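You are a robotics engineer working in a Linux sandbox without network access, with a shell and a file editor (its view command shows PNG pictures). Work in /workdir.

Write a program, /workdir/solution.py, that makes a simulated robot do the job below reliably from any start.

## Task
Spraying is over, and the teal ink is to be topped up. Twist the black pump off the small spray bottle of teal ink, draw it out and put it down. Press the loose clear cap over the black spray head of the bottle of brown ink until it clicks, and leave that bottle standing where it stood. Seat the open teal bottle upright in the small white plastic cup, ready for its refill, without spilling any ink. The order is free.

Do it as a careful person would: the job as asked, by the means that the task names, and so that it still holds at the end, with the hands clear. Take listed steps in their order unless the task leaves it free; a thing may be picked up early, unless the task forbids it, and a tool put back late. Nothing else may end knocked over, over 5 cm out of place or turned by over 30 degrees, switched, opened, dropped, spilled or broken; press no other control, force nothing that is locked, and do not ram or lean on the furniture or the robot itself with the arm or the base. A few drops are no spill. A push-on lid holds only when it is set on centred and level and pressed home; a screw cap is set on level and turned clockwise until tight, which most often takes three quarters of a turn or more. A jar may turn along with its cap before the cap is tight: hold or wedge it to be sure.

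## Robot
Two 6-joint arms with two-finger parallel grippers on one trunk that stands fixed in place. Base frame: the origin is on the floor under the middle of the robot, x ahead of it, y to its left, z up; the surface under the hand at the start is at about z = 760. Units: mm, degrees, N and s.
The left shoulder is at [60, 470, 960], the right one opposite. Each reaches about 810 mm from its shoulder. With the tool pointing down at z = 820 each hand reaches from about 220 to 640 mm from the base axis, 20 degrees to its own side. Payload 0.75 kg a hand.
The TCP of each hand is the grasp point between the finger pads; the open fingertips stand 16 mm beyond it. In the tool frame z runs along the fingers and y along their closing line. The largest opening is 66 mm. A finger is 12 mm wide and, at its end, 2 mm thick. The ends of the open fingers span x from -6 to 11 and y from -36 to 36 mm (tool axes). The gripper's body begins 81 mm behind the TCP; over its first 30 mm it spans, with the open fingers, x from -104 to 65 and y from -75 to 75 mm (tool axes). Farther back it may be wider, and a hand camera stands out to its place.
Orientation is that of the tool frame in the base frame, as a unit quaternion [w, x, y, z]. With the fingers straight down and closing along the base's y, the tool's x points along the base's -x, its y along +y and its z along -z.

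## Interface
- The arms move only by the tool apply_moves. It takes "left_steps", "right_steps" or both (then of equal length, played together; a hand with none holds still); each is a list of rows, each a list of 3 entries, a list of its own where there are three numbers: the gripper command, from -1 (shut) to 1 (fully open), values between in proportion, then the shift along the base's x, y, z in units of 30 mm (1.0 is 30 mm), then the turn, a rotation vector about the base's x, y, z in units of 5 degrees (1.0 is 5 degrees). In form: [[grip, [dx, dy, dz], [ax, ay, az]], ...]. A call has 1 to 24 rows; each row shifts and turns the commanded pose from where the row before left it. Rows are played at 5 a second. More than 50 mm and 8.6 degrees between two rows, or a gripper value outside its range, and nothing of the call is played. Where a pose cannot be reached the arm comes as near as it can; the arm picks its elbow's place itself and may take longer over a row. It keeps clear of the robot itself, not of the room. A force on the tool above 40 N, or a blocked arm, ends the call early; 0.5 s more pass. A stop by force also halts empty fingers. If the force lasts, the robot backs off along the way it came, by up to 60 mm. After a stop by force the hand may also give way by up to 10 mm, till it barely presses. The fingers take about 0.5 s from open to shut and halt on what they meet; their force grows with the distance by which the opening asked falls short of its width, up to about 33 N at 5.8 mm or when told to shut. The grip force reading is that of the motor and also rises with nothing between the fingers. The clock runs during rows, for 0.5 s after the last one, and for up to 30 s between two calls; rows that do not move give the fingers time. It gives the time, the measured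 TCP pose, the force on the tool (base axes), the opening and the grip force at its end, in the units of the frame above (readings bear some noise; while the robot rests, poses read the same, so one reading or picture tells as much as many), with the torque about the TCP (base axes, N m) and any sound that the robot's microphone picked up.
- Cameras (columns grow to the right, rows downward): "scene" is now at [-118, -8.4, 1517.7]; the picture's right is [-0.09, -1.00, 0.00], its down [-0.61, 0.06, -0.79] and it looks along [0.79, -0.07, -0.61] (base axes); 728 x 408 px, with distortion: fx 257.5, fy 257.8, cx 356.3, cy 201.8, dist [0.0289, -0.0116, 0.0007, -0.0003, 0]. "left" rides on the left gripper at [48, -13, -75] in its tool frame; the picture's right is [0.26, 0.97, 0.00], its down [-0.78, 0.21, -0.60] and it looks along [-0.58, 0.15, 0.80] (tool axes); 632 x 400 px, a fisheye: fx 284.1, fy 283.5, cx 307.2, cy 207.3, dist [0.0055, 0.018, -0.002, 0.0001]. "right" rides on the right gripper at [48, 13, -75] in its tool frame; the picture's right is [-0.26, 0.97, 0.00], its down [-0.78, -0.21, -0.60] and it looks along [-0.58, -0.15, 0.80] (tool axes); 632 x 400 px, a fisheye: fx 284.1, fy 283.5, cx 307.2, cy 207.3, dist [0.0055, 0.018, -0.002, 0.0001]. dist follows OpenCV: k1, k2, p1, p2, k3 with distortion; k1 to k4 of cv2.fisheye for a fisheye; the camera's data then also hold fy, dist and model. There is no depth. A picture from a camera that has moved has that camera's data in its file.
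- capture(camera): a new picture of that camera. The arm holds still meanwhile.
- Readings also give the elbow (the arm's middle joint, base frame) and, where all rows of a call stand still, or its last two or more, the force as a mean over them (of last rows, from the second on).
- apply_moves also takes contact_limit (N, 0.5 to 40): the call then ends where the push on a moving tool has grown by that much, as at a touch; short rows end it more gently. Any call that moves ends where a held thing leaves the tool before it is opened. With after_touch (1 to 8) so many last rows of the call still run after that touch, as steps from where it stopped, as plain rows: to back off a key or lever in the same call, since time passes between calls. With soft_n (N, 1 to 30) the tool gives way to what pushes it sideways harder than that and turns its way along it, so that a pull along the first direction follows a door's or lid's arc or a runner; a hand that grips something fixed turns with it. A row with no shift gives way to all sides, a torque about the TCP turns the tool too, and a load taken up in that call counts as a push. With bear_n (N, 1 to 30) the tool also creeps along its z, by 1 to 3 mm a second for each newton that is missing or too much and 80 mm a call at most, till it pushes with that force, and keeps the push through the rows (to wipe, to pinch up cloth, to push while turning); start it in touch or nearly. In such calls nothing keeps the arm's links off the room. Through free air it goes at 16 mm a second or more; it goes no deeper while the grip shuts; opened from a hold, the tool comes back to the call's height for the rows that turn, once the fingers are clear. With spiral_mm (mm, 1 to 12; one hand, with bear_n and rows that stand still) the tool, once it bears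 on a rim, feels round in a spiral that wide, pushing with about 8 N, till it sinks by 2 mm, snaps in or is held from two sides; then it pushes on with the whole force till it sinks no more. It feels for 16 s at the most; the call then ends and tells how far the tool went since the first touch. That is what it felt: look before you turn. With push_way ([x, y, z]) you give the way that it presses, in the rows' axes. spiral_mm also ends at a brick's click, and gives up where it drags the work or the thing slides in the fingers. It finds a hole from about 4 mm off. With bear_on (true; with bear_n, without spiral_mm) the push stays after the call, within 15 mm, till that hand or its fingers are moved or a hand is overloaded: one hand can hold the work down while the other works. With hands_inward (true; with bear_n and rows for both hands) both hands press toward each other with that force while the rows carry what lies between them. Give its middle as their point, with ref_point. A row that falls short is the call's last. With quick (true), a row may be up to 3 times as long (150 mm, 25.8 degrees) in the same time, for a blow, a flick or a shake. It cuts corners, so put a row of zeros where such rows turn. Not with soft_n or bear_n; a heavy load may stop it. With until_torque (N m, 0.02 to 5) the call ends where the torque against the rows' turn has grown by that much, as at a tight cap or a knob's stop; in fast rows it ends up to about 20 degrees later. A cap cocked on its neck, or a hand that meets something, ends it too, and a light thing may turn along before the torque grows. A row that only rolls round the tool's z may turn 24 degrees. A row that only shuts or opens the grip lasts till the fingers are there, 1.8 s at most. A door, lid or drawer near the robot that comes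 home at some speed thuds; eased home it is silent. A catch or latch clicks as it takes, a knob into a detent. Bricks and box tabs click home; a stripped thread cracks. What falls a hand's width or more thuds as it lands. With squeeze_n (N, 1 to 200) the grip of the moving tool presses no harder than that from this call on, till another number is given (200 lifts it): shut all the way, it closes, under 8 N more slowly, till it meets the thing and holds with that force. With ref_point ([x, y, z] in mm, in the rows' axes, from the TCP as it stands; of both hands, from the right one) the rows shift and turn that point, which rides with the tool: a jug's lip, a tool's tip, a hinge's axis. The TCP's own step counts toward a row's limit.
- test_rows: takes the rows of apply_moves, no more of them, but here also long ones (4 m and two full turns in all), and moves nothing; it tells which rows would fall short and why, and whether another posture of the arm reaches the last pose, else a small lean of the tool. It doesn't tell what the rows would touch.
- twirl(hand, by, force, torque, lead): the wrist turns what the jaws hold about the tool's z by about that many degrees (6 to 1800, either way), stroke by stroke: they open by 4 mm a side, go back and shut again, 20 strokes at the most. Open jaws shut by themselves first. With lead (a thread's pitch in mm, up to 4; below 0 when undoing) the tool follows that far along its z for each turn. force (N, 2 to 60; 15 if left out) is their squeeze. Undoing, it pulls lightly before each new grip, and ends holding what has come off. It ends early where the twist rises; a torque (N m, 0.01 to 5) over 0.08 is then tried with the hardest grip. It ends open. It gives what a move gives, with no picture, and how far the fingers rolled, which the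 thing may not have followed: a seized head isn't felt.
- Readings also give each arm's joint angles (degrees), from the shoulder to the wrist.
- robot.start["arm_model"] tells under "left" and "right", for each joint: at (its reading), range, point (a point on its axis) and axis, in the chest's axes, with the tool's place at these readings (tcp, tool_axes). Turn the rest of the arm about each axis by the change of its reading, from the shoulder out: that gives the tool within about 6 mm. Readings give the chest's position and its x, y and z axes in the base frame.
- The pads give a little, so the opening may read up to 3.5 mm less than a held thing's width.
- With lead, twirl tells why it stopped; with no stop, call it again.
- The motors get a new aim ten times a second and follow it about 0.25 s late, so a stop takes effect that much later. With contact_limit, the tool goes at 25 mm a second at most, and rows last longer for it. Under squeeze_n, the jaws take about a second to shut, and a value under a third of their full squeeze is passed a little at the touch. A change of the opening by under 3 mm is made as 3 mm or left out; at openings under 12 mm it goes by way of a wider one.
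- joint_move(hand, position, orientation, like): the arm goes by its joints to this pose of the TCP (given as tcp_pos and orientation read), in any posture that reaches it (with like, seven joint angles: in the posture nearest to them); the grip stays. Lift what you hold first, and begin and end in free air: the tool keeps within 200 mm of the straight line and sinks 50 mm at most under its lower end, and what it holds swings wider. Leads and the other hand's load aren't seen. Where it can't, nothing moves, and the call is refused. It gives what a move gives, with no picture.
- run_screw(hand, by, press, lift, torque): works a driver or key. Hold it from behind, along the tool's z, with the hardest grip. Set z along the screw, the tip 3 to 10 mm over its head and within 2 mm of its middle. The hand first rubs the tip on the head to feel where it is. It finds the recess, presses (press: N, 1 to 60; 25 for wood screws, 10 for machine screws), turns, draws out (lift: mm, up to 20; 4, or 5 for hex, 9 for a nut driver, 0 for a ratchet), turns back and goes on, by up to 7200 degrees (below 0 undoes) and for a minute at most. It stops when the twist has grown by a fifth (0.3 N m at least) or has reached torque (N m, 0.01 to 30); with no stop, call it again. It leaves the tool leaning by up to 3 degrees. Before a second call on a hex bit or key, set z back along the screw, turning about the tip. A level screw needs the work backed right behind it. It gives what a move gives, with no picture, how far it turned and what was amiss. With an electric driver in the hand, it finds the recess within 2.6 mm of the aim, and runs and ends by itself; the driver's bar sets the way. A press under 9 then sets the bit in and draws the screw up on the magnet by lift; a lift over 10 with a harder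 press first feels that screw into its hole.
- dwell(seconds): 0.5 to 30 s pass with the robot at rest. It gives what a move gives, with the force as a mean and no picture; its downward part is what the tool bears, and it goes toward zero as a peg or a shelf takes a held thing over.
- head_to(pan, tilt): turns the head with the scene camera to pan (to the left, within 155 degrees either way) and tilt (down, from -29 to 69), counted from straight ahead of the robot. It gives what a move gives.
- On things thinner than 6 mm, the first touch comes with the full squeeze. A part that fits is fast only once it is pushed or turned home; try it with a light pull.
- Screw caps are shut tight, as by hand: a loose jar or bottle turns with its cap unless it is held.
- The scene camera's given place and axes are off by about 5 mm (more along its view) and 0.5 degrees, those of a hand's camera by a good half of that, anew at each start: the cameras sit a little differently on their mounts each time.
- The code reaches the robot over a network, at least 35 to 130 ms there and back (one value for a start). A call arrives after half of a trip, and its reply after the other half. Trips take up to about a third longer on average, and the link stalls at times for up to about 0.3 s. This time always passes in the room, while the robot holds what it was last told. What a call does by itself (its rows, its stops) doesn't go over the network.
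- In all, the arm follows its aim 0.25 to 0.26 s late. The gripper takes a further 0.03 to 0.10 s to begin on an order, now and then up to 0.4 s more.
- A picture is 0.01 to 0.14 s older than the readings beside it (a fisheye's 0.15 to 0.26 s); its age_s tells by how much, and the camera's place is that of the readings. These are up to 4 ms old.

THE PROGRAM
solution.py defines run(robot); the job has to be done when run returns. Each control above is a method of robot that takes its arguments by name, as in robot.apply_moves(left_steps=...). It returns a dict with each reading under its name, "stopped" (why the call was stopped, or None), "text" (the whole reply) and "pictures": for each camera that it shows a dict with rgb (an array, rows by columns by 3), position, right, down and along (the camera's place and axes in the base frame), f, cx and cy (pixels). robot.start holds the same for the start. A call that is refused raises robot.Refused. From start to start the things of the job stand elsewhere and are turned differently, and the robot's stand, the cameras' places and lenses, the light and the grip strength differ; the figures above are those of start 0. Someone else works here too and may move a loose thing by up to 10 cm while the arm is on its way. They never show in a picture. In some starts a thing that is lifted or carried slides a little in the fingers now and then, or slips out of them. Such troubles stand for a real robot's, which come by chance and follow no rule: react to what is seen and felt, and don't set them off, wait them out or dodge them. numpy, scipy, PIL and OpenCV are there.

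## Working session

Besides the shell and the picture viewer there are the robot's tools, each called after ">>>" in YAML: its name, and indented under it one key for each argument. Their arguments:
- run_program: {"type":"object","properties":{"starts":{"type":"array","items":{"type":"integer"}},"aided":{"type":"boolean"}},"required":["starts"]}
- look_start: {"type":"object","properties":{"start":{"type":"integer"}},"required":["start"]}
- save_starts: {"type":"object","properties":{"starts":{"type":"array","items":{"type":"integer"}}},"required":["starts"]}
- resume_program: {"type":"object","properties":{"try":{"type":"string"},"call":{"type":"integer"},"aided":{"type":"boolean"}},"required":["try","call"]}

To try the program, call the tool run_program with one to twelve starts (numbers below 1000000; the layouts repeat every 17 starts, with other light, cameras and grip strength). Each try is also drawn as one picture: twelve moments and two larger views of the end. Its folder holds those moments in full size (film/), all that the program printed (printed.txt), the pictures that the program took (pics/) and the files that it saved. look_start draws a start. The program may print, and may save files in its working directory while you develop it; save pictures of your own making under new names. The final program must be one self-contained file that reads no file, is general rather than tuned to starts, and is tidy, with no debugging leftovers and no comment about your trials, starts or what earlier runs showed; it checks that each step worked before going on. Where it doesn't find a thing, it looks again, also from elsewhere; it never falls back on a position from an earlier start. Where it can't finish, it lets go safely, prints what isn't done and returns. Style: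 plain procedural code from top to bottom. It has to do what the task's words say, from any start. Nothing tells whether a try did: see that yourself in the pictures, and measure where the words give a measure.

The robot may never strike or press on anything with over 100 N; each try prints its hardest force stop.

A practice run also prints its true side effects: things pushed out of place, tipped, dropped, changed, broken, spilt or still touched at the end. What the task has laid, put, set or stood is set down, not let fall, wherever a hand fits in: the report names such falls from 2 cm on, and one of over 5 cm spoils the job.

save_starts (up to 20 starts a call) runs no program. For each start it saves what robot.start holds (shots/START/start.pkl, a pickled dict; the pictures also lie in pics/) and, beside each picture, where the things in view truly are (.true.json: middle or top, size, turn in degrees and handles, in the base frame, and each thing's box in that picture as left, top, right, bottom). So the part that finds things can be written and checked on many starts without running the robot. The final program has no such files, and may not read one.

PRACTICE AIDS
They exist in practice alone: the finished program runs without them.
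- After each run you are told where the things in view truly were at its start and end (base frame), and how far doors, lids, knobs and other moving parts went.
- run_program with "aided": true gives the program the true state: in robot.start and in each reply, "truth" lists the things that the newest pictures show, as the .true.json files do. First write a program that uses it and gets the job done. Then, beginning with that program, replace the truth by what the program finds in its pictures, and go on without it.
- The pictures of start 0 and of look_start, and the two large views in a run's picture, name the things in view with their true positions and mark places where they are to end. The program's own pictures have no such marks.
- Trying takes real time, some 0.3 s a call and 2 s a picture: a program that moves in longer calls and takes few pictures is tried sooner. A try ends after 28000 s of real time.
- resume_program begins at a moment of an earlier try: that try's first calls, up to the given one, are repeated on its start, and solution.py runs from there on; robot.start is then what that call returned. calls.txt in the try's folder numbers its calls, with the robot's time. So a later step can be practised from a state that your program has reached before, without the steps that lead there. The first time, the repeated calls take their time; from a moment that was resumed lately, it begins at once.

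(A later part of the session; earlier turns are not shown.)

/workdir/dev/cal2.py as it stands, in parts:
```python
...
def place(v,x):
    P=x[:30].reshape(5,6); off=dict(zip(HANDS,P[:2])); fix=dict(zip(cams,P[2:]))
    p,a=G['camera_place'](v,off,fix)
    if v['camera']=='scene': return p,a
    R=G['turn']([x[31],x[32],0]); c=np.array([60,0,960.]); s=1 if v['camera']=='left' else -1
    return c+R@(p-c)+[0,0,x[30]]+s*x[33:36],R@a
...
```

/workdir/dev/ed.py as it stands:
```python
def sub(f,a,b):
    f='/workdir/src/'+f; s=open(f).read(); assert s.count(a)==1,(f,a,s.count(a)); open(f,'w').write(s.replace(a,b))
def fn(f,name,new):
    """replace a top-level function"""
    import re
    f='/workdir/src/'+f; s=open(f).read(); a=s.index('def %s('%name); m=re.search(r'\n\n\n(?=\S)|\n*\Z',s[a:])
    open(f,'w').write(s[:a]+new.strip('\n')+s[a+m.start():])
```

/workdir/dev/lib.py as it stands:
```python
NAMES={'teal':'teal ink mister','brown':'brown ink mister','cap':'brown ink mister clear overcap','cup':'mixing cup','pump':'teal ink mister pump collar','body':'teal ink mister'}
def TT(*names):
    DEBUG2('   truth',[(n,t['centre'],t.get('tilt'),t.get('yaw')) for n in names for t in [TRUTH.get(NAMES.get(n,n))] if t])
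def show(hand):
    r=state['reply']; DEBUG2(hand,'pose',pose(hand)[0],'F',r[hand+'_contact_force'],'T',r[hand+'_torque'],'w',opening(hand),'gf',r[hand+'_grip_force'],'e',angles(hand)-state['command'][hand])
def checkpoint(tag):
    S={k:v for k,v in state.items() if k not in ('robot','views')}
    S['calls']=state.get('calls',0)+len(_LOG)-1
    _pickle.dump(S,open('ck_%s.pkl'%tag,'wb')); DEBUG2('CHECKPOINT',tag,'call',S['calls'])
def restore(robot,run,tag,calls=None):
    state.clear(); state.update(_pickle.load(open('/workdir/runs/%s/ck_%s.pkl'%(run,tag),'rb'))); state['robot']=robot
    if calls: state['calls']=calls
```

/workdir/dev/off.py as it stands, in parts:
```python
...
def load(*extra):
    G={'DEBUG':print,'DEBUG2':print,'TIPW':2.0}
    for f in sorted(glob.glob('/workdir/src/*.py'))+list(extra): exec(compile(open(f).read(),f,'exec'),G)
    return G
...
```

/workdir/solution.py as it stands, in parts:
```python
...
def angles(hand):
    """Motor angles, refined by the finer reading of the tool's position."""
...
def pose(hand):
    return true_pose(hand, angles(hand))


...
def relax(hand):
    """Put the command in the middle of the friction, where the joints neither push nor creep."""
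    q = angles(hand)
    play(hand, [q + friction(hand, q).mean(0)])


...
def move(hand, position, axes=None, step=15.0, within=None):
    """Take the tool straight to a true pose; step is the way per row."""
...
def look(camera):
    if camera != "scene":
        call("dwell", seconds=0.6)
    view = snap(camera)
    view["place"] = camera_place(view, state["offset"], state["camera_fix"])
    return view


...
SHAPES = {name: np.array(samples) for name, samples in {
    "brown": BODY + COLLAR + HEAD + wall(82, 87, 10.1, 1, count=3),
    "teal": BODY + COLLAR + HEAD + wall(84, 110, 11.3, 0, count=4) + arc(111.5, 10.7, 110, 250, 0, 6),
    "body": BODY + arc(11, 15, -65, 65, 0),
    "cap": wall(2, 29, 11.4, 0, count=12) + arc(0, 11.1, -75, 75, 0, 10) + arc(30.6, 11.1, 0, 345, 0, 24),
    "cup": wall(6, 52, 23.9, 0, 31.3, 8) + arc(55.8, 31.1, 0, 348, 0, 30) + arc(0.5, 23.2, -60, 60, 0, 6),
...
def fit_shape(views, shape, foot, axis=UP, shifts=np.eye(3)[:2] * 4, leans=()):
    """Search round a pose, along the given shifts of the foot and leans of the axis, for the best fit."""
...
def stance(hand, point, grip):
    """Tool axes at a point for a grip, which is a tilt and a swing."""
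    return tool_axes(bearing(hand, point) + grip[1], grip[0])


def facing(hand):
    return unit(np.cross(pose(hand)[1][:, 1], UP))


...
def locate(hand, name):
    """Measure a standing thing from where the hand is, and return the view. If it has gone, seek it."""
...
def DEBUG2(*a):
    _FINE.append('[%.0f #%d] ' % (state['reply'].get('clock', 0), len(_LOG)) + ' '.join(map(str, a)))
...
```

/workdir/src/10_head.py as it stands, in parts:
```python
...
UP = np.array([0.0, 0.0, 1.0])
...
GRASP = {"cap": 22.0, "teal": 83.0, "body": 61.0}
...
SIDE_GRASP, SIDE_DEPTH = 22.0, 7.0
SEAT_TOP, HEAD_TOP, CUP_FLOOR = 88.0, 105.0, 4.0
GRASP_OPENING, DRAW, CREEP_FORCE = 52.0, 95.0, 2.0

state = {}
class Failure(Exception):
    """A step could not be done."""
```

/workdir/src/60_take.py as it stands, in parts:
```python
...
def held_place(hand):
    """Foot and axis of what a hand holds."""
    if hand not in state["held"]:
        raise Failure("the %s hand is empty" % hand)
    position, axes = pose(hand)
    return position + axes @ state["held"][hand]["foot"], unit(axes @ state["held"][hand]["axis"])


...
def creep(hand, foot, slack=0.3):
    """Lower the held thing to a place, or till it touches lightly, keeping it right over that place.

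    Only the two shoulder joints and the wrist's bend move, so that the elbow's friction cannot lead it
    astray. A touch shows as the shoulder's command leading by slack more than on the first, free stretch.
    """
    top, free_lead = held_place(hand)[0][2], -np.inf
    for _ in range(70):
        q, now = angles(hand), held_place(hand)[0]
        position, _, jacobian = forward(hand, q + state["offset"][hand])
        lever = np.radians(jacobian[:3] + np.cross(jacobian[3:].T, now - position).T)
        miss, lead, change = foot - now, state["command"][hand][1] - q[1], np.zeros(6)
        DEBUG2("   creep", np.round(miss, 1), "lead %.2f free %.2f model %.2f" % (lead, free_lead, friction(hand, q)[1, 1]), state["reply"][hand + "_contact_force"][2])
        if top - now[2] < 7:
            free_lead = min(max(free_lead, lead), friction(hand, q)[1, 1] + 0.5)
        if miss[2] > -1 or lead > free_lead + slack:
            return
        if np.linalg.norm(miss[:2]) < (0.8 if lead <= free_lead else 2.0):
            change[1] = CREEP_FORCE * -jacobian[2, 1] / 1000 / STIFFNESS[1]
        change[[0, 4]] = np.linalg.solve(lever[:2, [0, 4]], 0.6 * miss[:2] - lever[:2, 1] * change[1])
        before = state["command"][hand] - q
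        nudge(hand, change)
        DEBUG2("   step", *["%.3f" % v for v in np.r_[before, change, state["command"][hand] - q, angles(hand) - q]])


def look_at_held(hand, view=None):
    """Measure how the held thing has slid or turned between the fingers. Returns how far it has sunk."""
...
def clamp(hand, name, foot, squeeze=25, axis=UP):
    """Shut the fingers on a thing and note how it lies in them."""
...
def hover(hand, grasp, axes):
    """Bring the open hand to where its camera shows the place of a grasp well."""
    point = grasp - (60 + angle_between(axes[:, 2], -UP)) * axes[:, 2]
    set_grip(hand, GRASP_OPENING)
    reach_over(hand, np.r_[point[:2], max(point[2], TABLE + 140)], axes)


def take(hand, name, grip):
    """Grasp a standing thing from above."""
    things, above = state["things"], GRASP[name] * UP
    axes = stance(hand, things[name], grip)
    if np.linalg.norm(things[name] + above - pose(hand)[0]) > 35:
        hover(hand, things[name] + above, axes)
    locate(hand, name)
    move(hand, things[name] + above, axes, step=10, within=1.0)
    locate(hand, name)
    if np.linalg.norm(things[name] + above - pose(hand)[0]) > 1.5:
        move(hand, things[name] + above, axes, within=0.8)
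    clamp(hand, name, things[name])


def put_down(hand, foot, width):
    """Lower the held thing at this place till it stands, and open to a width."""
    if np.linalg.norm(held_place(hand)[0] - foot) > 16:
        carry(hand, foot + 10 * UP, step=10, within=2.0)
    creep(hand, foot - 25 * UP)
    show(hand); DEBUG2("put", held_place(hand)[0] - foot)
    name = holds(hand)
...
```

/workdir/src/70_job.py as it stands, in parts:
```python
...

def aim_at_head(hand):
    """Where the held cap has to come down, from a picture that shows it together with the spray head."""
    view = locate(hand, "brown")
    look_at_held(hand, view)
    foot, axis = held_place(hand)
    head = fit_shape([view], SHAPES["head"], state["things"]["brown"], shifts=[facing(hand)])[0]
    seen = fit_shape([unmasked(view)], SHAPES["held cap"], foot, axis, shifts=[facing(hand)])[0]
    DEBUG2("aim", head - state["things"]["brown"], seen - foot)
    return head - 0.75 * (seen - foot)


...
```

```bash
cd /workdir && cat dev/cap4.py dev/cap5.py dev/off.py; ls runs | tail -20; grep -n "locate cap\|TROUBLE\|aim\|over\|set " runs/030_start100/fine.txt | cut -c1-200 | head -40
```

```text
from off import *
import re,os
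G=load(); S=G['SHAPES']; UP=G['UP']; fit=G['fit_shape']; unit=G['unit']
OUT=[]
for r in sys.argv[1:]:
    L,views,truth=restore(G,'/workdir/runs/'+r); lines=open('/workdir/runs/%s/fine.txt'%r).read().split('\n'); V={v['i']:v for v in views}
    loc=[(int(m[1])-1,m[2],np.array(m[3].split(),float)) for l in lines for m in [re.match(r'\[\d+ #(\d+)\] locate (cap|brown) \[([^\]]*)\]',l)] if m]
    aims=[int(m[1])-1 for l in lines for m in [re.match(r'\[\d+ #(\d+)\] (aim|both) ',l)] if m]
    for k,(i,n,f) in enumerate(loc):
        if n!='cap' or k+1==len(loc) or loc[k+1][1]!='brown' or loc[k-1][1]!='cap': continue
        close,hov=V[i],V[loc[k-1][0]]; h=close['camera']
        if np.linalg.norm(G['true_pose'](h,close['q'])[0]-f)>40: continue
        j=next(j for j in range(i+1,len(L)) if L[j][2].get(h+'_grip_force',0)>5); G['state']['reply']=L[j][2]; cp=G['pose'](h)
        A=[]
        for i2,n2,f2 in loc[k+1:]:
            if n2!='brown' or i2 not in aims: break
            A.append((V[i2],f2))
        if not A: continue
        slim=lambda v:{q:v[q] for q in ('camera','picture','place','q','opening')}|{'truth':{n:v['truth'][n] for n in ('brown ink mister','brown ink mister clear overcap')}}
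        OUT.append(dict(run=r,h=h,hov=slim(hov),close=slim(close),fh=loc[k-1][2],fc=f,cp=cp,aims=[(slim(v),f2,G['true_pose'](h,v['q'])) for v,f2 in A[:4]],mount=G['state']['mount'],fix=G['state']['camera_fix']))
pickle.dump(OUT,open('cap4.pkl','wb')); print(len(OUT))
from off import *
G=load(); S=G['SHAPES']; UP=G['UP']; fit=G['fit_shape']; unit=G['unit']; I=np.eye(3)
R=[]
for D in pickle.load(open('cap4.pkl','rb')):
    G['state'].update(mount=D['mount'],camera_fix=D['fix'])
    for v in [D['hov'],D['close']]+[a[0] for a in D['aims']]: v['grey']=G['colours'](v).mean(2)
    p,a=D['cp']; fh=np.r_[D['fh'][:2],760]; way0=unit(np.cross(a[:,1],UP))
    c3,_,s3=fit([D['close']],S['cap'],fh,shifts=1.5*I)
    feet=[D['fc'],fh,c3,fit([D['close'],D['hov']],S['cap'],fh,shifts=1.5*I)[0]]
    rows=[]
    for v,b,(p2,a2) in D['aims']:
        way=unit(np.cross(a2[:,1],UP)); ax=unit(a2@(a.T@UP*[1,0,1])); T=v['truth']
        true=np.array(T['brown ink mister']['centre'])-(np.array(T['brown ink mister clear overcap']['centre'])-15.5*ax)
        b=np.r_[b[:2],760]; b=fit([v],S['brown'],b,shifts=2*I[:2])[0]; head=fit([v],S['head'],b,shifts=[way])[0]
        b3=fit([v],S['brown'],b,shifts=1.5*I)[0]; head3=fit([v],S['head'],b3,shifts=[way])[0]
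        cs=[p2+a2@(a.T@(f-p)*[1,0,1]) for f in feet]; u=G['unmasked'](v)
        s1=[fit([u],S['held cap'],c,ax,shifts=[way])[0] for c in (cs[0],cs[2])]
        s2,_,sc=fit([u],S['held cap'],cs[2],ax,shifts=[1.5*way,1.5*UP])
        rows.append([way@(head-c-true) for c in cs+s1+[s2]]+[way@(head3-head),way@(b3-head),b3[2]-760,(s2-cs[2])[2],sc])
    R.append([int(D['run'][:3]),int(D['run'][9:]),G['angle_between'](a[:,2],-UP),c3[2]-760,s3,*np.mean(rows,0)])
R=np.array(R); np.save('cap5.npy',R)
print('run start tilt c3z s3 | now hover c3 joint | seen(now) seen(c3) seen2d | head3 b3 b3z s2z sc')
for r in R[np.argsort(R[:,2])]: print(' '.join('%4d'%x for x in r[:3]),' '.join('%5.1f'%x for x in r[3:]))
print(R[:,5:].mean(0),R[:,5:].std(0),sep='\n')
# offline access to the sources
import sys, pickle, glob, numpy as np
np.set_printoptions(precision=2, suppress=True, linewidth=200)
def load(*extra):
    G={'DEBUG':print,'DEBUG2':print,'TIPW':2.0}
    for f in sorted(glob.glob('/workdir/src/*.py'))+list(extra): exec(compile(open(f).read(),f,'exec'),G)
    return G
class Fake:
    def __init__(s,start): s.start=start
def restore(G,run):
    L=pickle.load(open(run+'/log.pkl','rb')); S=pickle.load(open(run+'/state.pkl','rb'))
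    st=G['state']
    try: G['begin'](Fake(L[0][2]))
    except KeyError: pass
    for k in ('offset','camera_fix','mount','model','things'):
        if k in S: st[k]=S[k]
    views=[]; truth={}
    for i,(n,k,o) in enumerate(L):
        if 'left_tcp_pos' in o: st['reply']=o
        for t in o.get('truth') or []:
            if 'centre' in t: truth[t['name']]=t
        if n=='capture':
            c=k['camera']; p=o['pictures'][c]
            v={'camera':c,'picture':p,'rgb':np.asarray(p['rgb']).astype(np.float32),'i':i,'truth':dict(truth),'reply':st['reply']}
            v['grey']=v['rgb'].mean(2)
            if c!='scene': v['q'],v['opening']=G['angles'](c),G['opening'](c)
            v['place']=G['camera_place'](v,st['offset'],st['camera_fix']); views.append(v)
    return L,views,truth
027_start12
027_start3
027_start5
028_start12
029_start12
029_start5
029_start6
029_start9
030_start100
030_start101
030_start102
030_start103
030_start104
030_start105
030_start106
030_start107
030_start108
030_start109
030_start110
030_start111
13:[91 #77] locate cap [377.47325483 101.57644204 760.        ] [0.3064181  0.40462636 0.        ] 1.6
18:[99 #82] locate cap [379.64894675 103.90026505 760.        ] [2.17569192 2.32382301 0.        ] 0.67
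38:[156 #102] aim [-0.25831596 -0.29654936  0.        ] [-0.54118558 -0.62128659  0.        ]
45:[160 #106] aim [-0.76931383 -0.88045162  0.        ] [1.00647698 1.1518762  0.        ]
71:[172 #119] over [  1.4    1.93 102.62]
78:[176 #123] aim [-0.68 -0.79  0.  ] [0.38 0.44 0.  ]
85:[179 #127] aim [-0.49 -0.57  0.  ] [0.03 0.03 0.  ]
125:[199 #147] over [  0.1    1.38 102.61]
132:[203 #151] aim [-0.38 -0.43  0.  ] [-0.8  -0.91  0.  ]
139:[206 #155] aim [-0.76 -0.87  0.  ] [0.14 0.16 0.  ]
193:[232 #182] over [  0.91   1.68 102.62]
195:[232 #182] TROUBLE the cap does not go over the spray head
231:[267 #210] locate cap [380.06  70.89 760.  ] [ 0.89 -0.28  0.  ] 0.94
236:[282 #221] locate cap [379.74  70.35 760.  ] [-0.32 -0.54  0.  ] 1.65
241:[290 #226] locate cap [383.12  77.   760.  ] [3.37 6.65 0.  ] 1.08
247:[299 #231] TROUBLE the right hand has shut to 0 mm, not on the cap
253:[315 #244] locate cap [382.64  69.89 760.  ] [-0.48 -7.11  0.  ] 0.13
264:[342 #266] TROUBLE the cap was not where it had been seen
268:[353 #274] locate cap [362.91  46.91 760.  ] [-0.21  0.53  0.  ] 1.58
274:[362 #280] locate cap [365.6   51.11 760.  ] [2.69 4.21 0.  ] 1.14
296:[389 #302] aim [-0.75 -0.88  0.  ] [-1.64 -1.92  0.  ]
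303:[393 #306] aim [-0.33 -0.38  0.  ] [-2.12 -2.44  0.  ]
323:[402 #316] over [-0.   -1.3  96.66]
362:[420 #334] set [ 0.59  1.3  87.23] [-0.02 -0.02  1.  ]
```

```bash
cd /workdir/dev && python3 -c "
import numpy as np
np.set_printoptions(precision=2, suppress=True, linewidth=200)
R=np.load('cap5.npy')
print('run start tilt c3z s3 | now hover c3 joint | seen(now) seen(c3) seen2d | head3 b3 b3z s2z sc')
for r in R[np.argsort(R[:,2])]: print(' '.join('%4d'%x for x in r[:3]),' '.join('%5.1f'%x for x in r[3:]))
print(R[:,5:].mean(0),R[:,5:].std(0),sep='\n')
x=R[:,6]+R[:,12]; print(x.mean(),x.std(),x.min(),x.max())
"; grep -h "creep" ../runs/030_start108/fine.txt | head -70 | cut -c1-120
```

```text
run start tilt c3z s3 | now hover c3 joint | seen(now) seen(c3) seen2d | head3 b3 b3z s2z sc
  29    5    0   0.3   1.5   0.1   0.0   0.2   0.2   0.3   0.4  -0.5   0.5   1.0  -0.5  -1.3   0.9
  24   22    0  -0.4   1.6   0.6   0.5   0.6   0.5   2.2   1.4   0.6   0.7   1.2  -1.4  -1.9   0.9
  30  107    0  -2.4   1.6  -0.1   0.3  -2.3  -1.4  -0.7  -1.6  -1.9   0.5   0.9  -1.1  -0.3   0.9
  24   22    0  -1.0   1.5   0.6   0.4   0.5   0.2   0.0  -0.5  -1.1   0.3   1.1  -0.6  -0.8   0.8
  27    5    0   0.3   1.6   0.7   1.2   0.9   1.0   0.5   0.5  -0.4   0.5   1.0  -1.0  -1.6   1.0
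  24   22    0  -2.6   1.5   0.7   0.8  -1.3   0.7  -0.4  -1.2  -1.2   0.6   1.2  -1.4   0.2   0.8
  26   39    0  -2.1   1.5  -0.3   0.7  -1.4   0.5   0.4  -0.9  -1.0   0.6   1.3  -1.4  -0.3   0.9
  25   22    0  -1.8   1.3  -1.2   0.7  -1.0   0.8  -0.6  -0.9  -1.5   0.6   1.1  -1.3  -1.0   0.9
  30  108    4  -2.3   1.1   0.3   0.3  -0.6   0.0   0.5  -0.9  -1.3   0.6   0.9  -1.2  -0.2   0.8
  24    6    4  -2.7   1.0   0.6   0.1  -1.9  -0.8  -0.4  -1.8  -1.7   0.5   1.0  -1.4   0.3   1.0
  29    6    4  -0.4   1.2   1.0   0.5   0.7   0.7   0.8   0.7  -1.2   0.8   1.2  -1.7  -2.0   0.8
  25    6    5  -2.1   1.1   0.5   0.3  -1.3  -0.2   0.3  -1.3  -1.5   0.5   0.9  -1.0   0.0   0.9
  26    4   14   0.1   1.3   0.6  -0.4   0.8  -0.1   0.3   0.4  -0.9   0.8   1.6  -1.0  -1.1   0.9
  26    2   14   1.7   1.4  -0.3   0.8   2.2   1.9  -0.4   1.5   1.2   0.1   0.6  -0.1  -0.2   0.8
  30  103   14   0.0   1.3   1.2   0.4   1.2   0.8   0.0   0.0  -0.3   1.0   1.9  -1.1  -0.3   0.9
  30  110   14  -0.8   1.4  -0.0  -1.5  -0.9  -1.3  -0.3  -0.6  -1.5   1.1   1.5  -1.2  -0.9   1.0
  26    8   14  -0.4   1.4   1.0   0.5   0.6   0.7  -0.1  -0.5  -1.3   0.8   1.3  -1.0  -0.7   0.9
  26   11   15   0.4   1.3   1.5   1.1   1.9   1.6   0.1   0.7   0.4   0.4   1.0  -0.8  -0.2   0.9
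  27    1   15   0.3   1.5   0.3  -0.3   0.6  -0.0  -0.5  -0.3  -1.4   1.1   1.3  -1.3  -1.2   0.9
  25    7   19   0.3   1.3   0.3  -0.6   0.3   0.0  -0.4  -0.1  -0.8   1.0   1.4  -1.0  -0.5   1.1
  30  109   19  -0.1   1.4   0.2   0.1   0.1  -0.0  -0.3  -0.4  -1.4   1.3   1.7  -1.3  -0.8   1.0
  29   12   19   1.5   1.4   0.8   0.0   1.7   1.3  -0.6   1.5   0.8   0.5   0.9  -0.5  -0.4   0.9
  24   29   19  -0.1   1.4   0.9  -0.1   0.7   0.6   0.1  -0.0  -0.7   0.6   0.8  -0.8  -0.5   1.0
  27   12   19   0.8   1.3   0.8  -0.0   1.0   0.5  -0.3   0.5   0.1   0.6   1.4  -0.9  -0.2   0.8
  24   29   19   0.7   1.2   0.9   0.6   1.7   1.4   0.1   1.0   0.4   0.6   1.4  -0.8  -0.6   0.8
  25   10   20   0.3   1.5   0.8   1.0   1.2   1.0   0.0   0.3  -0.9   1.0   1.4  -1.1  -0.8   0.9
  30  100   24   2.2   1.2  -5.7  -0.7  -0.7  -0.3  -2.8   0.8  -0.3   0.7   1.1  -0.6  -0.7   0.9
  26    9   24  -0.8   1.2  -0.1  -2.6  -1.4  -2.2  -0.8  -1.5  -2.8   2.5   3.6  -2.2  -1.5   0.7
  29    9   25  -0.5   1.2   0.3  -1.9  -0.5  -1.0  -0.9  -1.9  -2.9   2.0   2.9  -1.9  -0.6   0.8
  30  100   34   2.4   1.0  -3.1  -0.0   0.4   0.9  -3.4   0.3   1.4   0.6   1.1  -0.4   0.8   1.0
  27    3   34  -0.8   1.1   1.5  -0.9  -0.0  -0.7   0.6  -3.1  -1.5   1.5   2.5  -1.2   0.9   0.8
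  24    3   39  -0.4   1.0   0.8   0.5   0.0   0.0   0.2  -0.1   1.9   1.4   1.9  -0.9   1.8   0.9
[ 0.2   0.05  0.13  0.22 -0.2  -0.23 -0.73  0.82  1.39 -1.07 -0.52  0.89]
[1.35 0.83 1.13 0.89 0.96 1.07 1.1  0.48 0.61 0.42 0.78 0.08]
0.8747652539555472 0.5713076627751126 -0.38873746387918584 2.0775012817777254
[128 #102]    creep [  1.4  -0.5 -16.1] lead -1.57 free -inf model -0.26 -1.2
[130 #103]    creep [  0.1   0.6 -17.2] lead -1.57 free -1.57 model -0.26 -3.6
[131 #104]    creep [ -1.6   0.5 -16.6] lead -0.21 free -1.57 model -0.26 6.6
[132 #105]    creep [ -1.1   0.1 -16.1] lead -0.65 free -0.21 model -0.26 -0.6
[133 #106]    creep [  0.3  -0.  -14.7] lead -0.69 free -0.21 model -0.26 0.2
[134 #107]    creep [ -0.8  -1.5 -14.4] lead -0.27 free -0.21 model -0.26 4.2
[135 #108]    creep [ -0.8   0.3 -14.1] lead -0.70 free -0.21 model -0.26 -0.9
[136 #109]    creep [  0.1   0.5 -13.1] lead -0.74 free -0.21 model -0.26 2.6
[167 #110]    creep [  0.3  -0.4 -10.8] lead -0.29 free -0.21 model -0.26 2.7
[168 #111]    creep [-1.3 -0.7 -9.4] lead -0.19 free -0.21 model -0.26 3.8
[170 #112]    creep [-0.8 -0.5 -9.2] lead -0.64 free -0.19 model -0.26 0.8
[171 #113]    creep [-0.5 -0.1 -8.6] lead -0.68 free -0.19 model -0.26 3.4
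[172 #114]    creep [-1.4 -0.1 -7.7] lead -0.13 free -0.19 model -0.26 4.4
[173 #115]    creep [-0.5  0.1 -5.7] lead -0.06 free -0.19 model -0.26 2.7
[182 #125]    creep [ -0.4   1.1 -15.9] lead -1.50 free -inf model -0.26 -3.3
[184 #126]    creep [ -0.5   0.2 -16.1] lead -1.52 free -1.50 model -0.26 -0.5
[185 #127]    creep [  0.4  -0.5 -13.7] lead -0.17 free -1.50 model -0.26 0.5
[186 #128]    creep [ -0.2   0.2 -10.7] lead -0.22 free -0.17 model -0.26 3.7
[187 #129]    creep [-1.3  0.1 -7.9] lead -0.26 free -0.17 model -0.26 3.1
[188 #130]    creep [-1.3  0.  -7.8] lead -0.66 free -0.17 model -0.26 2.0
[189 #131]    creep [-1.2  0.  -7.7] lead -0.67 free -0.17 model -0.26 2.3
[190 #132]    creep [-0.7 -0.6 -7.3] lead -0.68 free -0.17 model -0.26 1.8
[191 #133]    creep [ 0.8  0.1 -5.9] lead -0.68 free -0.17 model -0.26 1.7
[192 #134]    creep [-0.6  0.1 -5.6] lead -0.68 free -0.17 model -0.26 3.4
[193 #135]    creep [-1.7 -0.1 -5.5] lead -0.14 free -0.17 model -0.26 5.2
[194 #136]    creep [-0.6 -0.5 -3.5] lead 0.11 free -0.17 model -0.26 5.7
[204 #146]    creep [ -2.   -0.2 -16.5] lead -1.53 free -inf model -0.26 -4.2
[208 #147]    creep [ -1.2   0.1 -17.2] lead -1.51 free -1.53 model -0.26 -2.2
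[209 #148]    creep [ -1.    0.1 -17.3] lead -1.51 free -1.51 model -0.26 -1.1
[210 #149]    creep [  0.5  -0.3 -16.3] lead -1.52 free -1.51 model -0.26 -1.9
[211 #150]    creep [ -1.   -0.5 -15.4] lead -0.30 free -1.51 model -0.26 5.0
[212 #151]    creep [ -0.9  -0.4 -15. ] lead -0.65 free -0.30 model -0.26 1.7
[213 #152]    creep [  1.2   0.6 -12.7] lead -0.65 free -0.30 model -0.26 1.4
[214 #153]    creep [  0.3   0.3 -12.6] lead -0.69 free -0.30 model -0.26 0.7
[215 #154]    creep [ -1.9  -0.8 -13.1] lead -0.15 free -0.30 model -0.26 4.1
[216 #155]    creep [ -1.4  -0.6 -12.5] lead -0.72 free -0.15 model -0.26 -0.6
[217 #156]    creep [ -0.9   0.  -11.8] lead -0.73 free -0.15 model -0.26 3.2
[218 #157]    creep [  0.2   0.4 -11.7] lead -0.72 free -0.15 model -0.26 -0.2
[219 #158]    creep [-0.2  0.3 -9.6] lead -0.40 free -0.15 model -0.26 2.4
[220 #159]    creep [-1.6 -0.3 -9.3] lead -0.17 free -0.15 model -0.26 3.9
[221 #160]    creep [-1.6 -0.4 -9.2] lead -0.67 free -0.15 model -0.26 0.9
[222 #161]    creep [-0.2 -0.1 -7.7] lead -0.67 free -0.15 model -0.26 3.3
[223 #162]    creep [-1.6 -0.2 -7.6] lead -0.17 free -0.15 model -0.26 5.2
[224 #163]    creep [-1.  -0.1 -7.4] lead -0.68 free -0.15 model -0.26 -0.1
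[225 #164]    creep [-0.8 -0.4 -7.3] lead -0.68 free -0.15 model -0.26 -0.4
[226 #165]    creep [-0.8  0.1 -7.2] lead -0.68 free -0.15 model -0.26 0.4
[227 #166]    creep [-0.4 -0.3 -7. ] lead -0.67 free -0.15 model -0.26 2.0
[228 #167]    creep [-0.7 -0.5 -6.8] lead -0.19 free -0.15 model -0.26 4.5
[229 #168]    creep [-0.4 -0.4 -6.4] lead -0.71 free -0.15 model -0.26 -1.6
[230 #169]    creep [-0.4  0.1 -5.8] lead -0.24 free -0.15 model -0.26 2.2
[231 #170]    creep [-2.3 -0.3 -4.6] lead -0.15 free -0.15 model -0.26 5.4
[232 #171]    creep [-1.6 -0.1 -4.2] lead -0.65 free -0.15 model -0.26 0.3
[233 #172]    creep [-1.7  0.  -4. ] lead -0.69 free -0.15 model -0.26 1.0
[234 #173]    creep [-0.3 -0.2 -2.8] lead -0.71 free -0.15 model -0.26 1.9
[236 #174]    creep [-0.2 -0.7 -0.3] lead -0.43 free -0.15 model -0.26 2.5
[237 #176]    creep [ -0.6  -0.7 -15.9] lead -0.48 free -inf model -0.27 1.9
[238 #177]    creep [ -0.7  -0.3 -16. ] lead -0.65 free -0.48 model -0.27 0.8
[239 #178]    creep [ -0.8   0.1 -15.1] lead -0.31 free -0.48 model -0.27 2.9
[240 #179]    creep [ -0.5  -0.9 -14.8] lead -0.68 free -0.31 model -0.27 0.9
[241 #180]    creep [ -0.4  -1.3 -14.8] lead -0.69 free -0.31 model -0.27 0.9
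[242 #181]    creep [ -0.4   0.2 -14.5] lead -0.68 free -0.31 model -0.27 2.9
[243 #182]    creep [ -0.5  -2.2 -12.3] lead -0.53 free -0.31 model -0.27 -0.5
[244 #183]    creep [ -0.3  -2.1 -11.9] lead -0.69 free -0.31 model -0.27 3.1
[245 #184]    creep [  1.2  -0.4 -10.4] lead -0.72 free -0.31 model -0.27 0.3
[246 #185]    creep [ -1.    0.5 -10.6] lead -0.72 free -0.31 model -0.27 3.3
[248 #186]    creep [-0.3 -0.7 -9.3] lead -0.73 free -0.31 model -0.27 2.5
[248 #187]    creep [-2.7 -1.1 -9.2] lead -0.21 free -0.31 model -0.27 4.9
[250 #188]    creep [-2.3 -0.9 -8.7] lead -0.66 free -0.21 model -0.27 2.1
[250 #189]    creep [ 1.2 -0.4 -8.2] lead -0.68 free -0.21 model -0.27 0.7
[252 #190]    creep [-1.  -0.7 -8.4] lead -0.68 free -0.21 model -0.27 3.1
```

```bash
cd /workdir/dev && cat > e7.py <<'EOF'
from ed import *
fn('60_take.py','take','''
def take(hand, name, grip):
    """Grasp a standing thing from above."""
    things, above = state["things"], GRASP[name] * UP
    axes = stance(hand, things[name], grip)
    hover(hand, things[name] + above, axes)
    locate(hand, name)
    move(hand, things[name] + above, axes, step=10, within=1.0)
    if name == "cap":
        # From so near, the clear cap's rims tell its distance badly: the picture only has to confirm its place.
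        foot, _, score = fit_shape([look(hand)], SHAPES[name], things[name], shifts=1.5 * np.eye(3))
        DEBUG2("confirm", foot - things[name], round(score, 2))
        if score < 0.7 or np.linalg.norm((foot - things[name])[:2]) > 5:
            raise Failure("the cap is no longer where it was seen")
    else:
        locate(hand, name)
    if np.linalg.norm(things[name] + above - pose(hand)[0]) > 1.5:
        move(hand, things[name] + above, axes, within=0.8)
    clamp(hand, name, things[name])
''')
fn('70_job.py','aim_at_head','''
def aim_at_head(hand):
    """Where the held cap has to come down: the foot of the bottle as its spray head shows it."""
    view, way = locate(hand, "brown"), facing(hand)
    look_at_held(hand, view)
    foot = fit_shape([view], SHAPES["brown"], state["things"]["brown"], shifts=1.5 * np.eye(3))[0]
    head = fit_shape([view], SHAPES["head"], foot, shifts=[way])[0]
    DEBUG2("aim", foot - state["things"]["brown"], head - foot)
    return head - HEAD_OUTLINE * way
''')
sub('10_head.py','SEAT_TOP, HEAD_TOP, CUP_FLOOR = 88.0, 105.0, 4.0\n','SEAT_TOP, HEAD_TOP, CUP_FLOOR = 88.0, 105.0, 4.0\nHEAD_OUTLINE = 0.9  # by so much the outline of the spray head makes it seem farther off\n')
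sub('60_take.py','''    astray. A touch shows as the shoulder's command leading by slack more than on the first, free stretch.
    """
    top, free_lead = held_place(hand)[0][2], -np.inf
''','''    astray. At a touch it sinks no more, though the shoulder's command leads by slack more than on the
    first, free stretch.
    """
    top = height = held_place(hand)[0][2]
    free_lead = -np.inf
''')
sub('60_take.py','''        if miss[2] > -1 or lead > free_lead + slack:
            return
''','''        sunk, height = height - now[2], now[2]
        if miss[2] > -1 or lead > free_lead + slack and sunk < 0.7:
            return
        if lead > free_lead + slack:
            relax(hand)
            continue
''')
sub('60_take.py','''        before = state["command"][hand] - q
''','')
sub('60_take.py','''        DEBUG2("   step", *["%.3f" % v for v in np.r_[before, change, state["command"][hand] - q, angles(hand) - q]])
''','')
EOF
python3 e7.py && cd .. && ./build.sh dev/lib.py && cp solution.py dev/sol_031.py; grep -l "slid in\|slipped out" runs/*/printed.txt; grep -h "held .* slid" runs/02[4-9]*/fine.txt runs/030*/fine.txt | awk '{if ($6 < -2 || $6 > 2) print}' | cut -c1-70 | head -40; cat dev/slips.py
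```

```text
runs/024_start6/printed.txt
runs/025_start22/printed.txt
runs/029_start6/printed.txt
[566 #492] held body slid 3.3 across 5.9 turned 3.0 1.22 1.0 [335.29 4
[246 #229] held teal slid -9.8 across -0.1 turned 0.0 1.55 -10.0 [569.
[370 #309] held pump slid 2.5 across -2.6 turned 0.8 1.13 -2.0 [ 300.1
[475 #373] held body slid -18.0 across -0.0 turned 0.0 -0.09 -18.0 [39
[482 #381] held body slid -24.5 across 0.0 turned 0.0 0.15 -24.5 [390.
[487 #386] held body slid -30.0 across 0.0 turned 0.0 0.49 -30.0 [403.
[207 #196] held teal slid -9.6 across -0.2 turned 0.1 1.75 2 [474.95 2
[366 #322] held pump slid 2.7 across -1.3 turned 0.3 1.58 2 [ 302.48  
[338 #278] held body slid -2.1 across 3.9 turned 2.0 1.21 2 [295.79 13
[369 #294] held pump slid 3.6 across 10.0 turned 2.3 2.07 3 [ 298.1   
[370 #296] held body slid 2.6 across 2.3 turned 1.9 1.12 2 [298.46 133
[441 #337] held body slid -4.6 across 4.9 turned 0.9 1.05 4 [303.05 12
[456 #348] held body slid -2.6 across 1.3 turned 0.1 0.98 4 [462.42 10
[418 #331] held body slid -2.7 across 0.9 turned 0.3 1.07 3 [417.5  22
[393 #327] held body slid -4.7 across -1.8 turned 1.5 1.29 2 [300.37 1
[498 #397] held body slid -8.2 across -2.2 turned 2.3 1.16 2 [299.7  1
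[280 #243] held teal slid -2.5 across 0.9 turned 0.4 1.73 2 [337.6   1
[369 #306] held pump slid 3.2 across -0.4 turned 0.3 1.94 2 [ 301.13  
[621 #533] held body slid -4.5 across 1.4 turned 0.5 1.08 3 [368.81  7
[162 #147] held cap slid -4.0 across -0.0 turned 0.0 0.98 1 [237.42 36
[669 #606] held body slid 2.1 across 4.5 turned 1.4 1.01 3 [304.04 131
[678 #611] held body slid -4.8 across 1.0 turned 1.2 1.02 3 [259.94 37
[712 #641] held body slid -2.4 across 0.8 turned 0.1 1.02 3 [347.89 13
[660 #595] held body slid 3.1 across -3.4 turned 1.3 0.87 4 [504.75  9
[135 #119] held cap slid -3.0 across 0.0 turned 0.0 1.1 1 [238.17 370.
[412 #386] held body slid 3.0 across 5.6 turned 5.2 1.25 3 [295.7  140
[536 #464] held body slid -3.0 across -1.3 turned 1.1 1.1 3 [294.43 13
[361 #310] held teal slid -2.2 across 0.8 turned 0.1 1.74 2 [ 461.26 -
[521 #448] held pump slid 3.9 across 2.6 turned 0.3 1.96 3 [297.17 137
[602 #499] held body slid 3.5 across 6.3 turned 0.7 1.18 3 [304.16 132
[734 #548] held body slid 5.5 across 1.2 turned 0.2 0.94 4 [298.35 132
[740 #552] held body slid -6.1 across 1.7 turned 0.5 1.0 3 [397.77 206
[447 #307] held body slid -4.6 across -1.7 turned 1.0 1.24 2 [296.73 1
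[458 #312] held body slid 2.3 across -0.5 turned 0.5 1.35 2 [331.94 42
[510 #376] held pump slid 2.7 across 4.4 turned 1.8 1.34 2 [298.17 140
[604 #427] held body slid 3.7 across 7.8 turned 1.8 0.98 4 [302.62 136
[471 #338] held pump slid -2.5 across -0.5 turned 0.4 1.14 2 [308.25 2
[545 #385] held body slid -3.3 across 0.5 turned 0.9 0.98 4 [400.26 20
[550 #389] held body slid -6.5 across 1.6 turned 1.5 1.02 4 [399.65 20
[293 #220] held teal slid -2.7 across 2.4 turned 0.4 1.72 2 [317.88  1
import pickle,sys,glob,numpy as np
from scipy.spatial.transform import Rotation as R
np.set_printoptions(precision=0,suppress=True)
N=['teal ink mister','teal ink mister pump collar','brown ink mister clear overcap']
for r in sys.argv[1:]:
    try: L=pickle.load(open(r+'/log.pkl','rb'))
    except Exception: continue
    prev={}; t0={}; out=[]
    for i,(n,k,o) in enumerate(L):
        if 'left_tcp_pos' not in o: continue
        T={t['name']:t for t in o.get('truth') or [] if 'centre' in t}
        for h in ('left','right'):
            w=o[h+'_grip_width']; held=o[h+'_grip_force']>5 and 14<w<32
            p=np.array(o[h+'_tcp_pos']); q=o[h+'_orientation']; A=R.from_quat([*q[1:],q[0]]).as_matrix()
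            if held and h not in t0: t0[h]=(o['clock'],p)
            for nm in N:
                if nm not in T: continue
                rel=A.T@(np.array(T[nm]['centre'])-p); key=(h,nm)
                if key in prev and (held or w<14) and np.linalg.norm(rel-prev[key][0])>3.5 and (nm!=N[1] or w<14 or rel[2]>0) and not (h=='right' and nm==N[1]):
                    out.append('#%d %s %s d%s w%.0f z%.0f->%.0f t+%.0f..%.0f'%(i,h[0],nm[-6:],rel-prev[key][0],w,prev[key][1][2]-t0[h][1][2],p[2]-t0[h][1][2],prev[key][2]-t0[h][0],o['clock']-t0[h][0]))
                if held and np.linalg.norm(rel)<60: prev[key]=(rel,p,o['clock'])
                else: prev.pop(key,None)
            if not held:
                t0.pop(h,None)
                for nm in N: prev.pop((h,nm),None)
    print(r[-11:],[x for x in out if 'mister' in x or 'vercap' in x or 't+' in x][:6])
```

>>> run_program:
  starts: [100,101,102,104,106,108]
  aided: true

```text
start 100: the program ran to its end; ended at 494 s after 435 calls; force stops 0; side effects: none; picture: runs/031_start100/film.png
truly, at the start (base frame, mm): teal ink mister middle [470.0, -150.0, 797.0], turned -90.0 degrees; brown ink mister pump collar middle [470.0, 0.0, 806.0], turned -90.0 degrees; mixing cup top [398.0, 206.0, 764.0], turned 92.0 degrees; teal ink mister spray head middle [470.0, -150.0, 859.0], slid to -0.0 (shut 0.0, open 5.0); teal ink mister clear overcap middle [470.0, -150.0, 856.0], turned -90.0 degrees; mixing cup middle [398.0, 206.0, 788.0], turned 92.0 degrees; teal ink mister pump collar middle [470.0, -150.0, 806.0], turned -90.0 degrees; brown ink mister clear overcap middle [380.0, 100.0, 775.0], turned -90.0 degrees; brown ink mister spray head middle [470.0, 0.0, 859.0], slid to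 -0.0 (shut 0.0, open 5.0); brown ink mister middle [470.0, 0.0, 797.0], turned -90.0 degrees; filigree diamond ornament middle [701.0, 153.0, 763.0], turned -90.0 degrees; paper violet middle [608.0, 442.0, 789.0], turned -90.0 degrees; keyhole ornament middle [718.0, 185.0, 763.0], turned -90.0 degrees; acanthus leaf ornament middle [732.0, 222.0, 764.0], turned -90.0 degrees; felt wax dauber middle [600.0, -380.0, 793.0], turned -90.0 degrees; paint-stained paper sheet middle [734.0, 180.0, 762.0], its own corners [[582.0, 280.0, 761.0], [590.0, 70.0, 761.0], [878.0, 86.0, 778.0], [879.0, 291.0, 765.0]], 100% lying open
truly, at the end (base frame, mm): teal ink mister middle [402.0, 205.0, 801.0], turned -35.0 degrees; brown ink mister pump collar middle [471.0, 0.0, 806.0], turned -90.0 degrees; mixing cup top [399.0, 206.0, 764.0], turned 92.0 degrees; teal ink mister pump collar middle [365.0, 319.0, 775.0], turned 143.0 degrees; teal ink mister clear overcap middle [385.0, 365.0, 773.0], turned 143.0 degrees; teal ink mister spray head middle [386.0, 367.0, 773.0], slid to -0.0 (shut 0.0, open 5.0); mixing cup middle [399.0, 206.0, 788.0], turned 92.0 degrees; felt wax dauber middle [600.0, -380.0, 793.0], turned -90.0 degrees; paper violet middle [608.0, 442.0, 789.0], turned -90.0 degrees
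truly, parts that move: teal ink mister spray head slides from 0 (shut) to 5 (open) mm: -0 at the start, -0 to -0 on the way, -0 at the end; brown ink mister spray head slides from 0 (shut) to 5 (open) mm: -0 at the start, -0 to -0 on the way, -0 at the end
[130 #114] over [ 0.5   0.55 99.37]
[151 #134]   TEXT apply_moves ['heard: snap']
[489 #431] seated [0.8  0.71 4.  ] 1.0556900893460934
The job is done.
cpu 31.298102362

start 101: the program ran to its end; ended at 517 s after 423 calls; force stops 0; side effects: none; picture: runs/031_start101/film.png
truly, at the start (base frame, mm): teal ink mister middle [470.0, -100.0, 797.0], turned -90.0 degrees; brown ink mister pump collar middle [470.0, 50.0, 806.0], turned -90.0 degrees; mixing cup top [485.0, 217.0, 764.0], turned 102.0 degrees; teal ink mister spray head middle [470.0, -100.0, 859.0], slid to -0.0 (shut 0.0, open 5.0); teal ink mister clear overcap middle [470.0, -100.0, 856.0], turned -90.0 degrees; teal ink mister pump collar middle [470.0, -100.0, 806.0], turned -90.0 degrees; brown ink mister spray head middle [470.0, 50.0, 859.0], slid to -0.0 (shut 0.0, open 5.0); brown ink mister clear overcap middle [380.0, 150.0, 775.0], turned -90.0 degrees; brown ink mister middle [470.0, 50.0, 797.0], turned -90.0 degrees; mixing cup middle [485.0, 217.0, 788.0], turned 102.0 degrees; felt wax dauber middle [600.0, -330.0, 793.0], turned -90.0 degrees
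truly, at the end (base frame, mm): teal ink mister middle [488.0, 216.0, 801.0], turned -26.0 degrees; brown ink mister pump collar middle [470.0, 50.0, 806.0], turned -90.0 degrees; mixing cup top [485.0, 216.0, 764.0], turned 102.0 degrees; teal ink mister pump collar middle [359.0, 345.0, 775.0], turned 145.0 degrees; teal ink mister clear overcap middle [380.0, 389.0, 773.0], turned 145.0 degrees; teal ink mister spray head middle [381.0, 392.0, 772.0], slid to -0.0 (shut 0.0, open 5.0); mixing cup middle [485.0, 216.0, 788.0], turned 102.0 degrees; brown ink mister spray head middle [470.0, 50.0, 859.0], slid to -0.0 (shut 0.0, open 5.0); brown ink mister clear overcap middle [470.0, 50.0, 856.0], turned -90.0 degrees; felt wax dauber middle [600.0, -330.0, 793.0], turned -90.0 degrees; paper violet middle [608.0, 492.0, 789.0], turned -90.0 degrees
truly, parts that move: teal ink mister spray head slides from 0 (shut) to 5 (open) mm: -0 at the start, -0 to -0 on the way, -0 at the end; brown ink mister spray head slides from 0 (shut) to 5 (open) mm: -0 at the start, -0 to -0 on the way, -0 at the end
[139 #115] over [-0.47 -0.12 99.06]
[166 #142]   TEXT apply_moves ['heard: snap']
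[511 #419] seated [1.24 0.01 4.  ] 1.086903911275101
The job is done.
cpu 32.844217508

start 102: the program ran to its end; ended at 464 s after 406 calls; force stops 0; side effects: none; picture: runs/031_start102/film.png
truly, at the start (base frame, mm): teal ink mister middle [420.0, -150.0, 797.0], turned -90.0 degrees; brown ink mister pump collar middle [420.0, 0.0, 806.0], turned -90.0 degrees; mixing cup top [433.0, 231.0, 764.0], turned 154.0 degrees; teal ink mister spray head middle [420.0, -150.0, 859.0], slid to -0.0 (shut 0.0, open 5.0); teal ink mister clear overcap middle [420.0, -150.0, 856.0], turned -90.0 degrees; teal ink mister pump collar middle [420.0, -150.0, 806.0], turned -90.0 degrees; brown ink mister spray head middle [420.0, 0.0, 859.0], slid to -0.0 (shut 0.0, open 5.0); brown ink mister clear overcap middle [330.0, 100.0, 775.0], turned -90.0 degrees; brown ink mister middle [420.0, 0.0, 797.0], turned -90.0 degrees; mixing cup middle [433.0, 231.0, 788.0], turned 154.0 degrees; felt wax dauber middle [550.0, -380.0, 793.0], turned -90.0 degrees; filigree diamond ornament middle [651.0, 153.0, 763.0], turned -90.0 degrees
truly, at the end (base frame, mm): teal ink mister middle [436.0, 231.0, 801.0], turned -17.0 degrees; brown ink mister pump collar middle [420.0, 0.0, 806.0], turned -90.0 degrees; mixing cup top [433.0, 231.0, 764.0], turned 153.0 degrees; teal ink mister clear overcap middle [347.0, 317.0, 773.0], turned -24.0 degrees; teal ink mister pump collar middle [317.0, 278.0, 775.0], turned -24.0 degrees; teal ink mister spray head middle [348.0, 320.0, 773.0], slid to -0.0 (shut 0.0, open 5.0); mixing cup middle [433.0, 231.0, 788.0], turned 153.0 degrees; felt wax dauber middle [550.0, -380.0, 793.0], turned -90.0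 degrees; paper violet middle [558.0, 442.0, 789.0], turned -90.0 degrees; paper violet middle [556.0, 498.0, 789.0], turned -90.0 degrees; brown ink mister spray head middle [420.0, 0.0, 859.0], slid to -0.0 (shut 0.0, open 5.0); brown ink mister clear overcap middle [420.0, 0.0, 856.0], turned -89.0 degrees
truly, parts that move: teal ink mister spray head slides from 0 (shut) to 5 (open) mm: -0 at the start, -0 to -0 on the way, -0 at the end; brown ink mister spray head slides from 0 (shut) to 5 (open) mm: -0 at the start, -0 to -0 on the way, -0 at the end
[133 #121] over [ 0.18 -0.86 98.5 ]
[163 #156]   TEXT apply_moves ['heard: snap']
[458 #402] seated [-0.72  1.27  4.  ] 1.0193825691017315
The job is done.
cpu 31.242538236

start 104: the program ran to its end; ended at 533 s after 456 calls; force stops 0; side effects: none; picture: runs/031_start104/film.png
truly, at the start (base frame, mm): teal ink mister middle [420.0, -150.0, 797.0], turned -90.0 degrees; brown ink mister pump collar middle [420.0, 0.0, 806.0], turned -90.0 degrees; mixing cup top [418.0, 222.0, 764.0], turned 7.0 degrees; teal ink mister spray head middle [420.0, -150.0, 859.0], slid to -0.0 (shut 0.0, open 5.0); teal ink mister clear overcap middle [420.0, -150.0, 856.0], turned -90.0 degrees; teal ink mister pump collar middle [420.0, -150.0, 806.0], turned -90.0 degrees; brown ink mister spray head middle [420.0, 0.0, 859.0], slid to -0.0 (shut 0.0, open 5.0); mixing cup middle [418.0, 222.0, 788.0], turned 7.0 degrees; brown ink mister clear overcap middle [330.0, 100.0, 775.0], turned -90.0 degrees; brown ink mister middle [420.0, 0.0, 797.0], turned -90.0 degrees; paper violet middle [558.0, 442.0, 789.0], turned -90.0 degrees; filigree diamond ornament middle [651.0, 153.0,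 763.0], turned -90.0 degrees; keyhole ornament middle [668.0, 185.0, 763.0], turned -90.0 degrees; paper violet middle [615.0, 428.0, 789.0], turned -90.0 degrees; acanthus leaf ornament middle [682.0, 222.0, 764.0], turned -90.0 degrees; paint-stained paper sheet middle [684.0, 180.0, 762.0], its own corners [[532.0, 280.0, 761.0], [540.0, 70.0, 761.0], [828.0, 86.0, 778.0], [829.0, 291.0, 765.0]], 100% lying open
truly, at the end (base frame, mm): teal ink mister middle [420.0, 222.0, 801.0], turned 0.0 degrees; brown ink mister pump collar middle [420.0, 0.0, 806.0], turned -90.0 degrees; mixing cup top [419.0, 221.0, 764.0], turned 7.0 degrees; teal ink mister spray head middle [341.0, 312.0, 773.0], slid to -0.0 (shut 0.0, open 5.0); teal ink mister clear overcap middle [339.0, 310.0, 773.0], turned 128.0 degrees; teal ink mister pump collar middle [308.0, 271.0, 775.0], turned 128.0 degrees; mixing cup middle [419.0, 221.0, 788.0], turned 7.0 degrees; paper violet middle [558.0, 442.0, 789.0], turned -90.0 degrees; felt wax dauber middle [550.0, -380.0, 793.0], turned -90.0 degrees; paper violet middle [556.0, 498.0, 789.0], turned -90.0 degrees; brown ink mister spray head middle [420.0, 0.0, 859.0], slid to -0.0 (shut 0.0, open 5.0); brown ink mister clear overcap middle [420.0, 0.0, 856.0], turned -89.0 degrees; paper violet middle [593.0, 472.0, 789.0], turned -90.0 degrees
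truly, parts that move: teal ink mister spray head slides from 0 (shut) to 5 (open) mm: -0 at the start, -0 to -0 on the way, -0 at the end; brown ink mister spray head slides from 0 (shut) to 5 (open) mm: -0 at the start, -0 to -0 on the way, -0 at the end
[148 #129] over [-0.26  0.54 98.74]
[183 #165]   TEXT apply_moves ['heard: snap']
[527 #452] seated [-0.18  1.61  4.  ] 1.2272504052377493
The job is done.
cpu 31.661156867

start 106: the program ran to its end; ended at 514 s after 447 calls; force stops 0; side effects: none; picture: runs/031_start106/film.png
truly, at the start (base frame, mm): teal ink mister middle [470.0, -100.0, 797.0], turned -90.0 degrees; brown ink mister pump collar middle [470.0, 50.0, 806.0], turned -90.0 degrees; mixing cup top [494.0, 150.0, 764.0], turned 174.0 degrees; brown ink mister spray head middle [470.0, 50.0, 859.0], slid to -0.0 (shut 0.0, open 5.0); brown ink mister clear overcap middle [380.0, 150.0, 775.0], turned -90.0 degrees; brown ink mister middle [470.0, 50.0, 797.0], turned -90.0 degrees; mixing cup middle [494.0, 150.0, 788.0], turned 174.0 degrees; teal ink mister spray head middle [470.0, -100.0, 859.0], slid to -0.0 (shut 0.0, open 5.0); teal ink mister clear overcap middle [470.0, -100.0, 856.0], turned -90.0 degrees; teal ink mister pump collar middle [470.0, -100.0, 806.0], turned -90.0 degrees
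truly, at the end (base frame, mm): teal ink mister middle [497.0, 150.0, 801.0], turned -29.0 degrees; brown ink mister pump collar middle [470.0, 50.0, 806.0], turned -90.0 degrees; mixing cup top [492.0, 151.0, 764.0], turned 174.0 degrees; teal ink mister spray head middle [398.0, 276.0, 772.0], slid to -0.0 (shut 0.0, open 5.0); teal ink mister clear overcap middle [396.0, 274.0, 773.0], turned 130.0 degrees; teal ink mister pump collar middle [364.0, 236.0, 775.0], turned 130.0 degrees; mixing cup middle [492.0, 151.0, 788.0], turned 174.0 degrees; brown ink mister spray head middle [470.0, 50.0, 859.0], slid to -0.0 (shut 0.0, open 5.0); felt wax dauber middle [600.0, -330.0, 793.0], turned -90.0 degrees
truly, parts that move: brown ink mister spray head slides from 0 (shut) to 5 (open) mm: -0 at the start, -0 to -0 on the way, -0 at the end; teal ink mister spray head slides from 0 (shut) to 5 (open) mm: -0 at the start, -0 to -0 on the way, -0 at the end
[147 #132] over [-0.32  0.06 99.03]
[180 #169]   TEXT apply_moves ['heard: snap']
[506 #441] seated [ 3.32 -0.6   4.  ] 1.0734446666963644
The job is done.
cpu 32.617486582

start 108: the program ran to its end; ended at 564 s after 472 calls; force stops 0; side effects: none; picture: runs/031_start108/film.png
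truly, at the start (base frame, mm): teal ink mister middle [686.0, 474.0, 797.0], turned -45.0 degrees; brown ink mister pump collar middle [580.0, 580.0, 806.0], turned -45.0 degrees; mixing cup top [387.0, 762.0, 764.0], turned -15.0 degrees; brown ink mister clear overcap middle [445.0, 587.0, 775.0], turned -45.0 degrees; brown ink mister spray head middle [580.0, 580.0, 859.0], slid to -0.0 (shut 0.0, open 5.0)
truly, at the end (base frame, mm): teal ink mister middle [390.0, 764.0, 801.0], turned 5.0 degrees; brown ink mister pump collar middle [580.0, 580.0, 806.0], turned -45.0 degrees; mixing cup top [387.0, 762.0, 764.0], turned -15.0 degrees; mixing cup middle [387.0, 762.0, 788.0], turned -15.0 degrees
truly, parts that move: brown ink mister spray head slides from 0 (shut) to 5 (open) mm: -0 at the start, -0 to -0 on the way, -0 at the end; teal ink mister spray head slides from 0 (shut) to 5 (open) mm: -0 at the start, -0 to -0 on the way, -0 at the end
[154 #138] over [ 0.98  0.58 98.63]
[185 #170]   TEXT apply_moves ['heard: snap']
[558 #468] seated [2.05 0.4  4.  ] 1.0826839460615696
The job is done.
cpu 27.228662786
```

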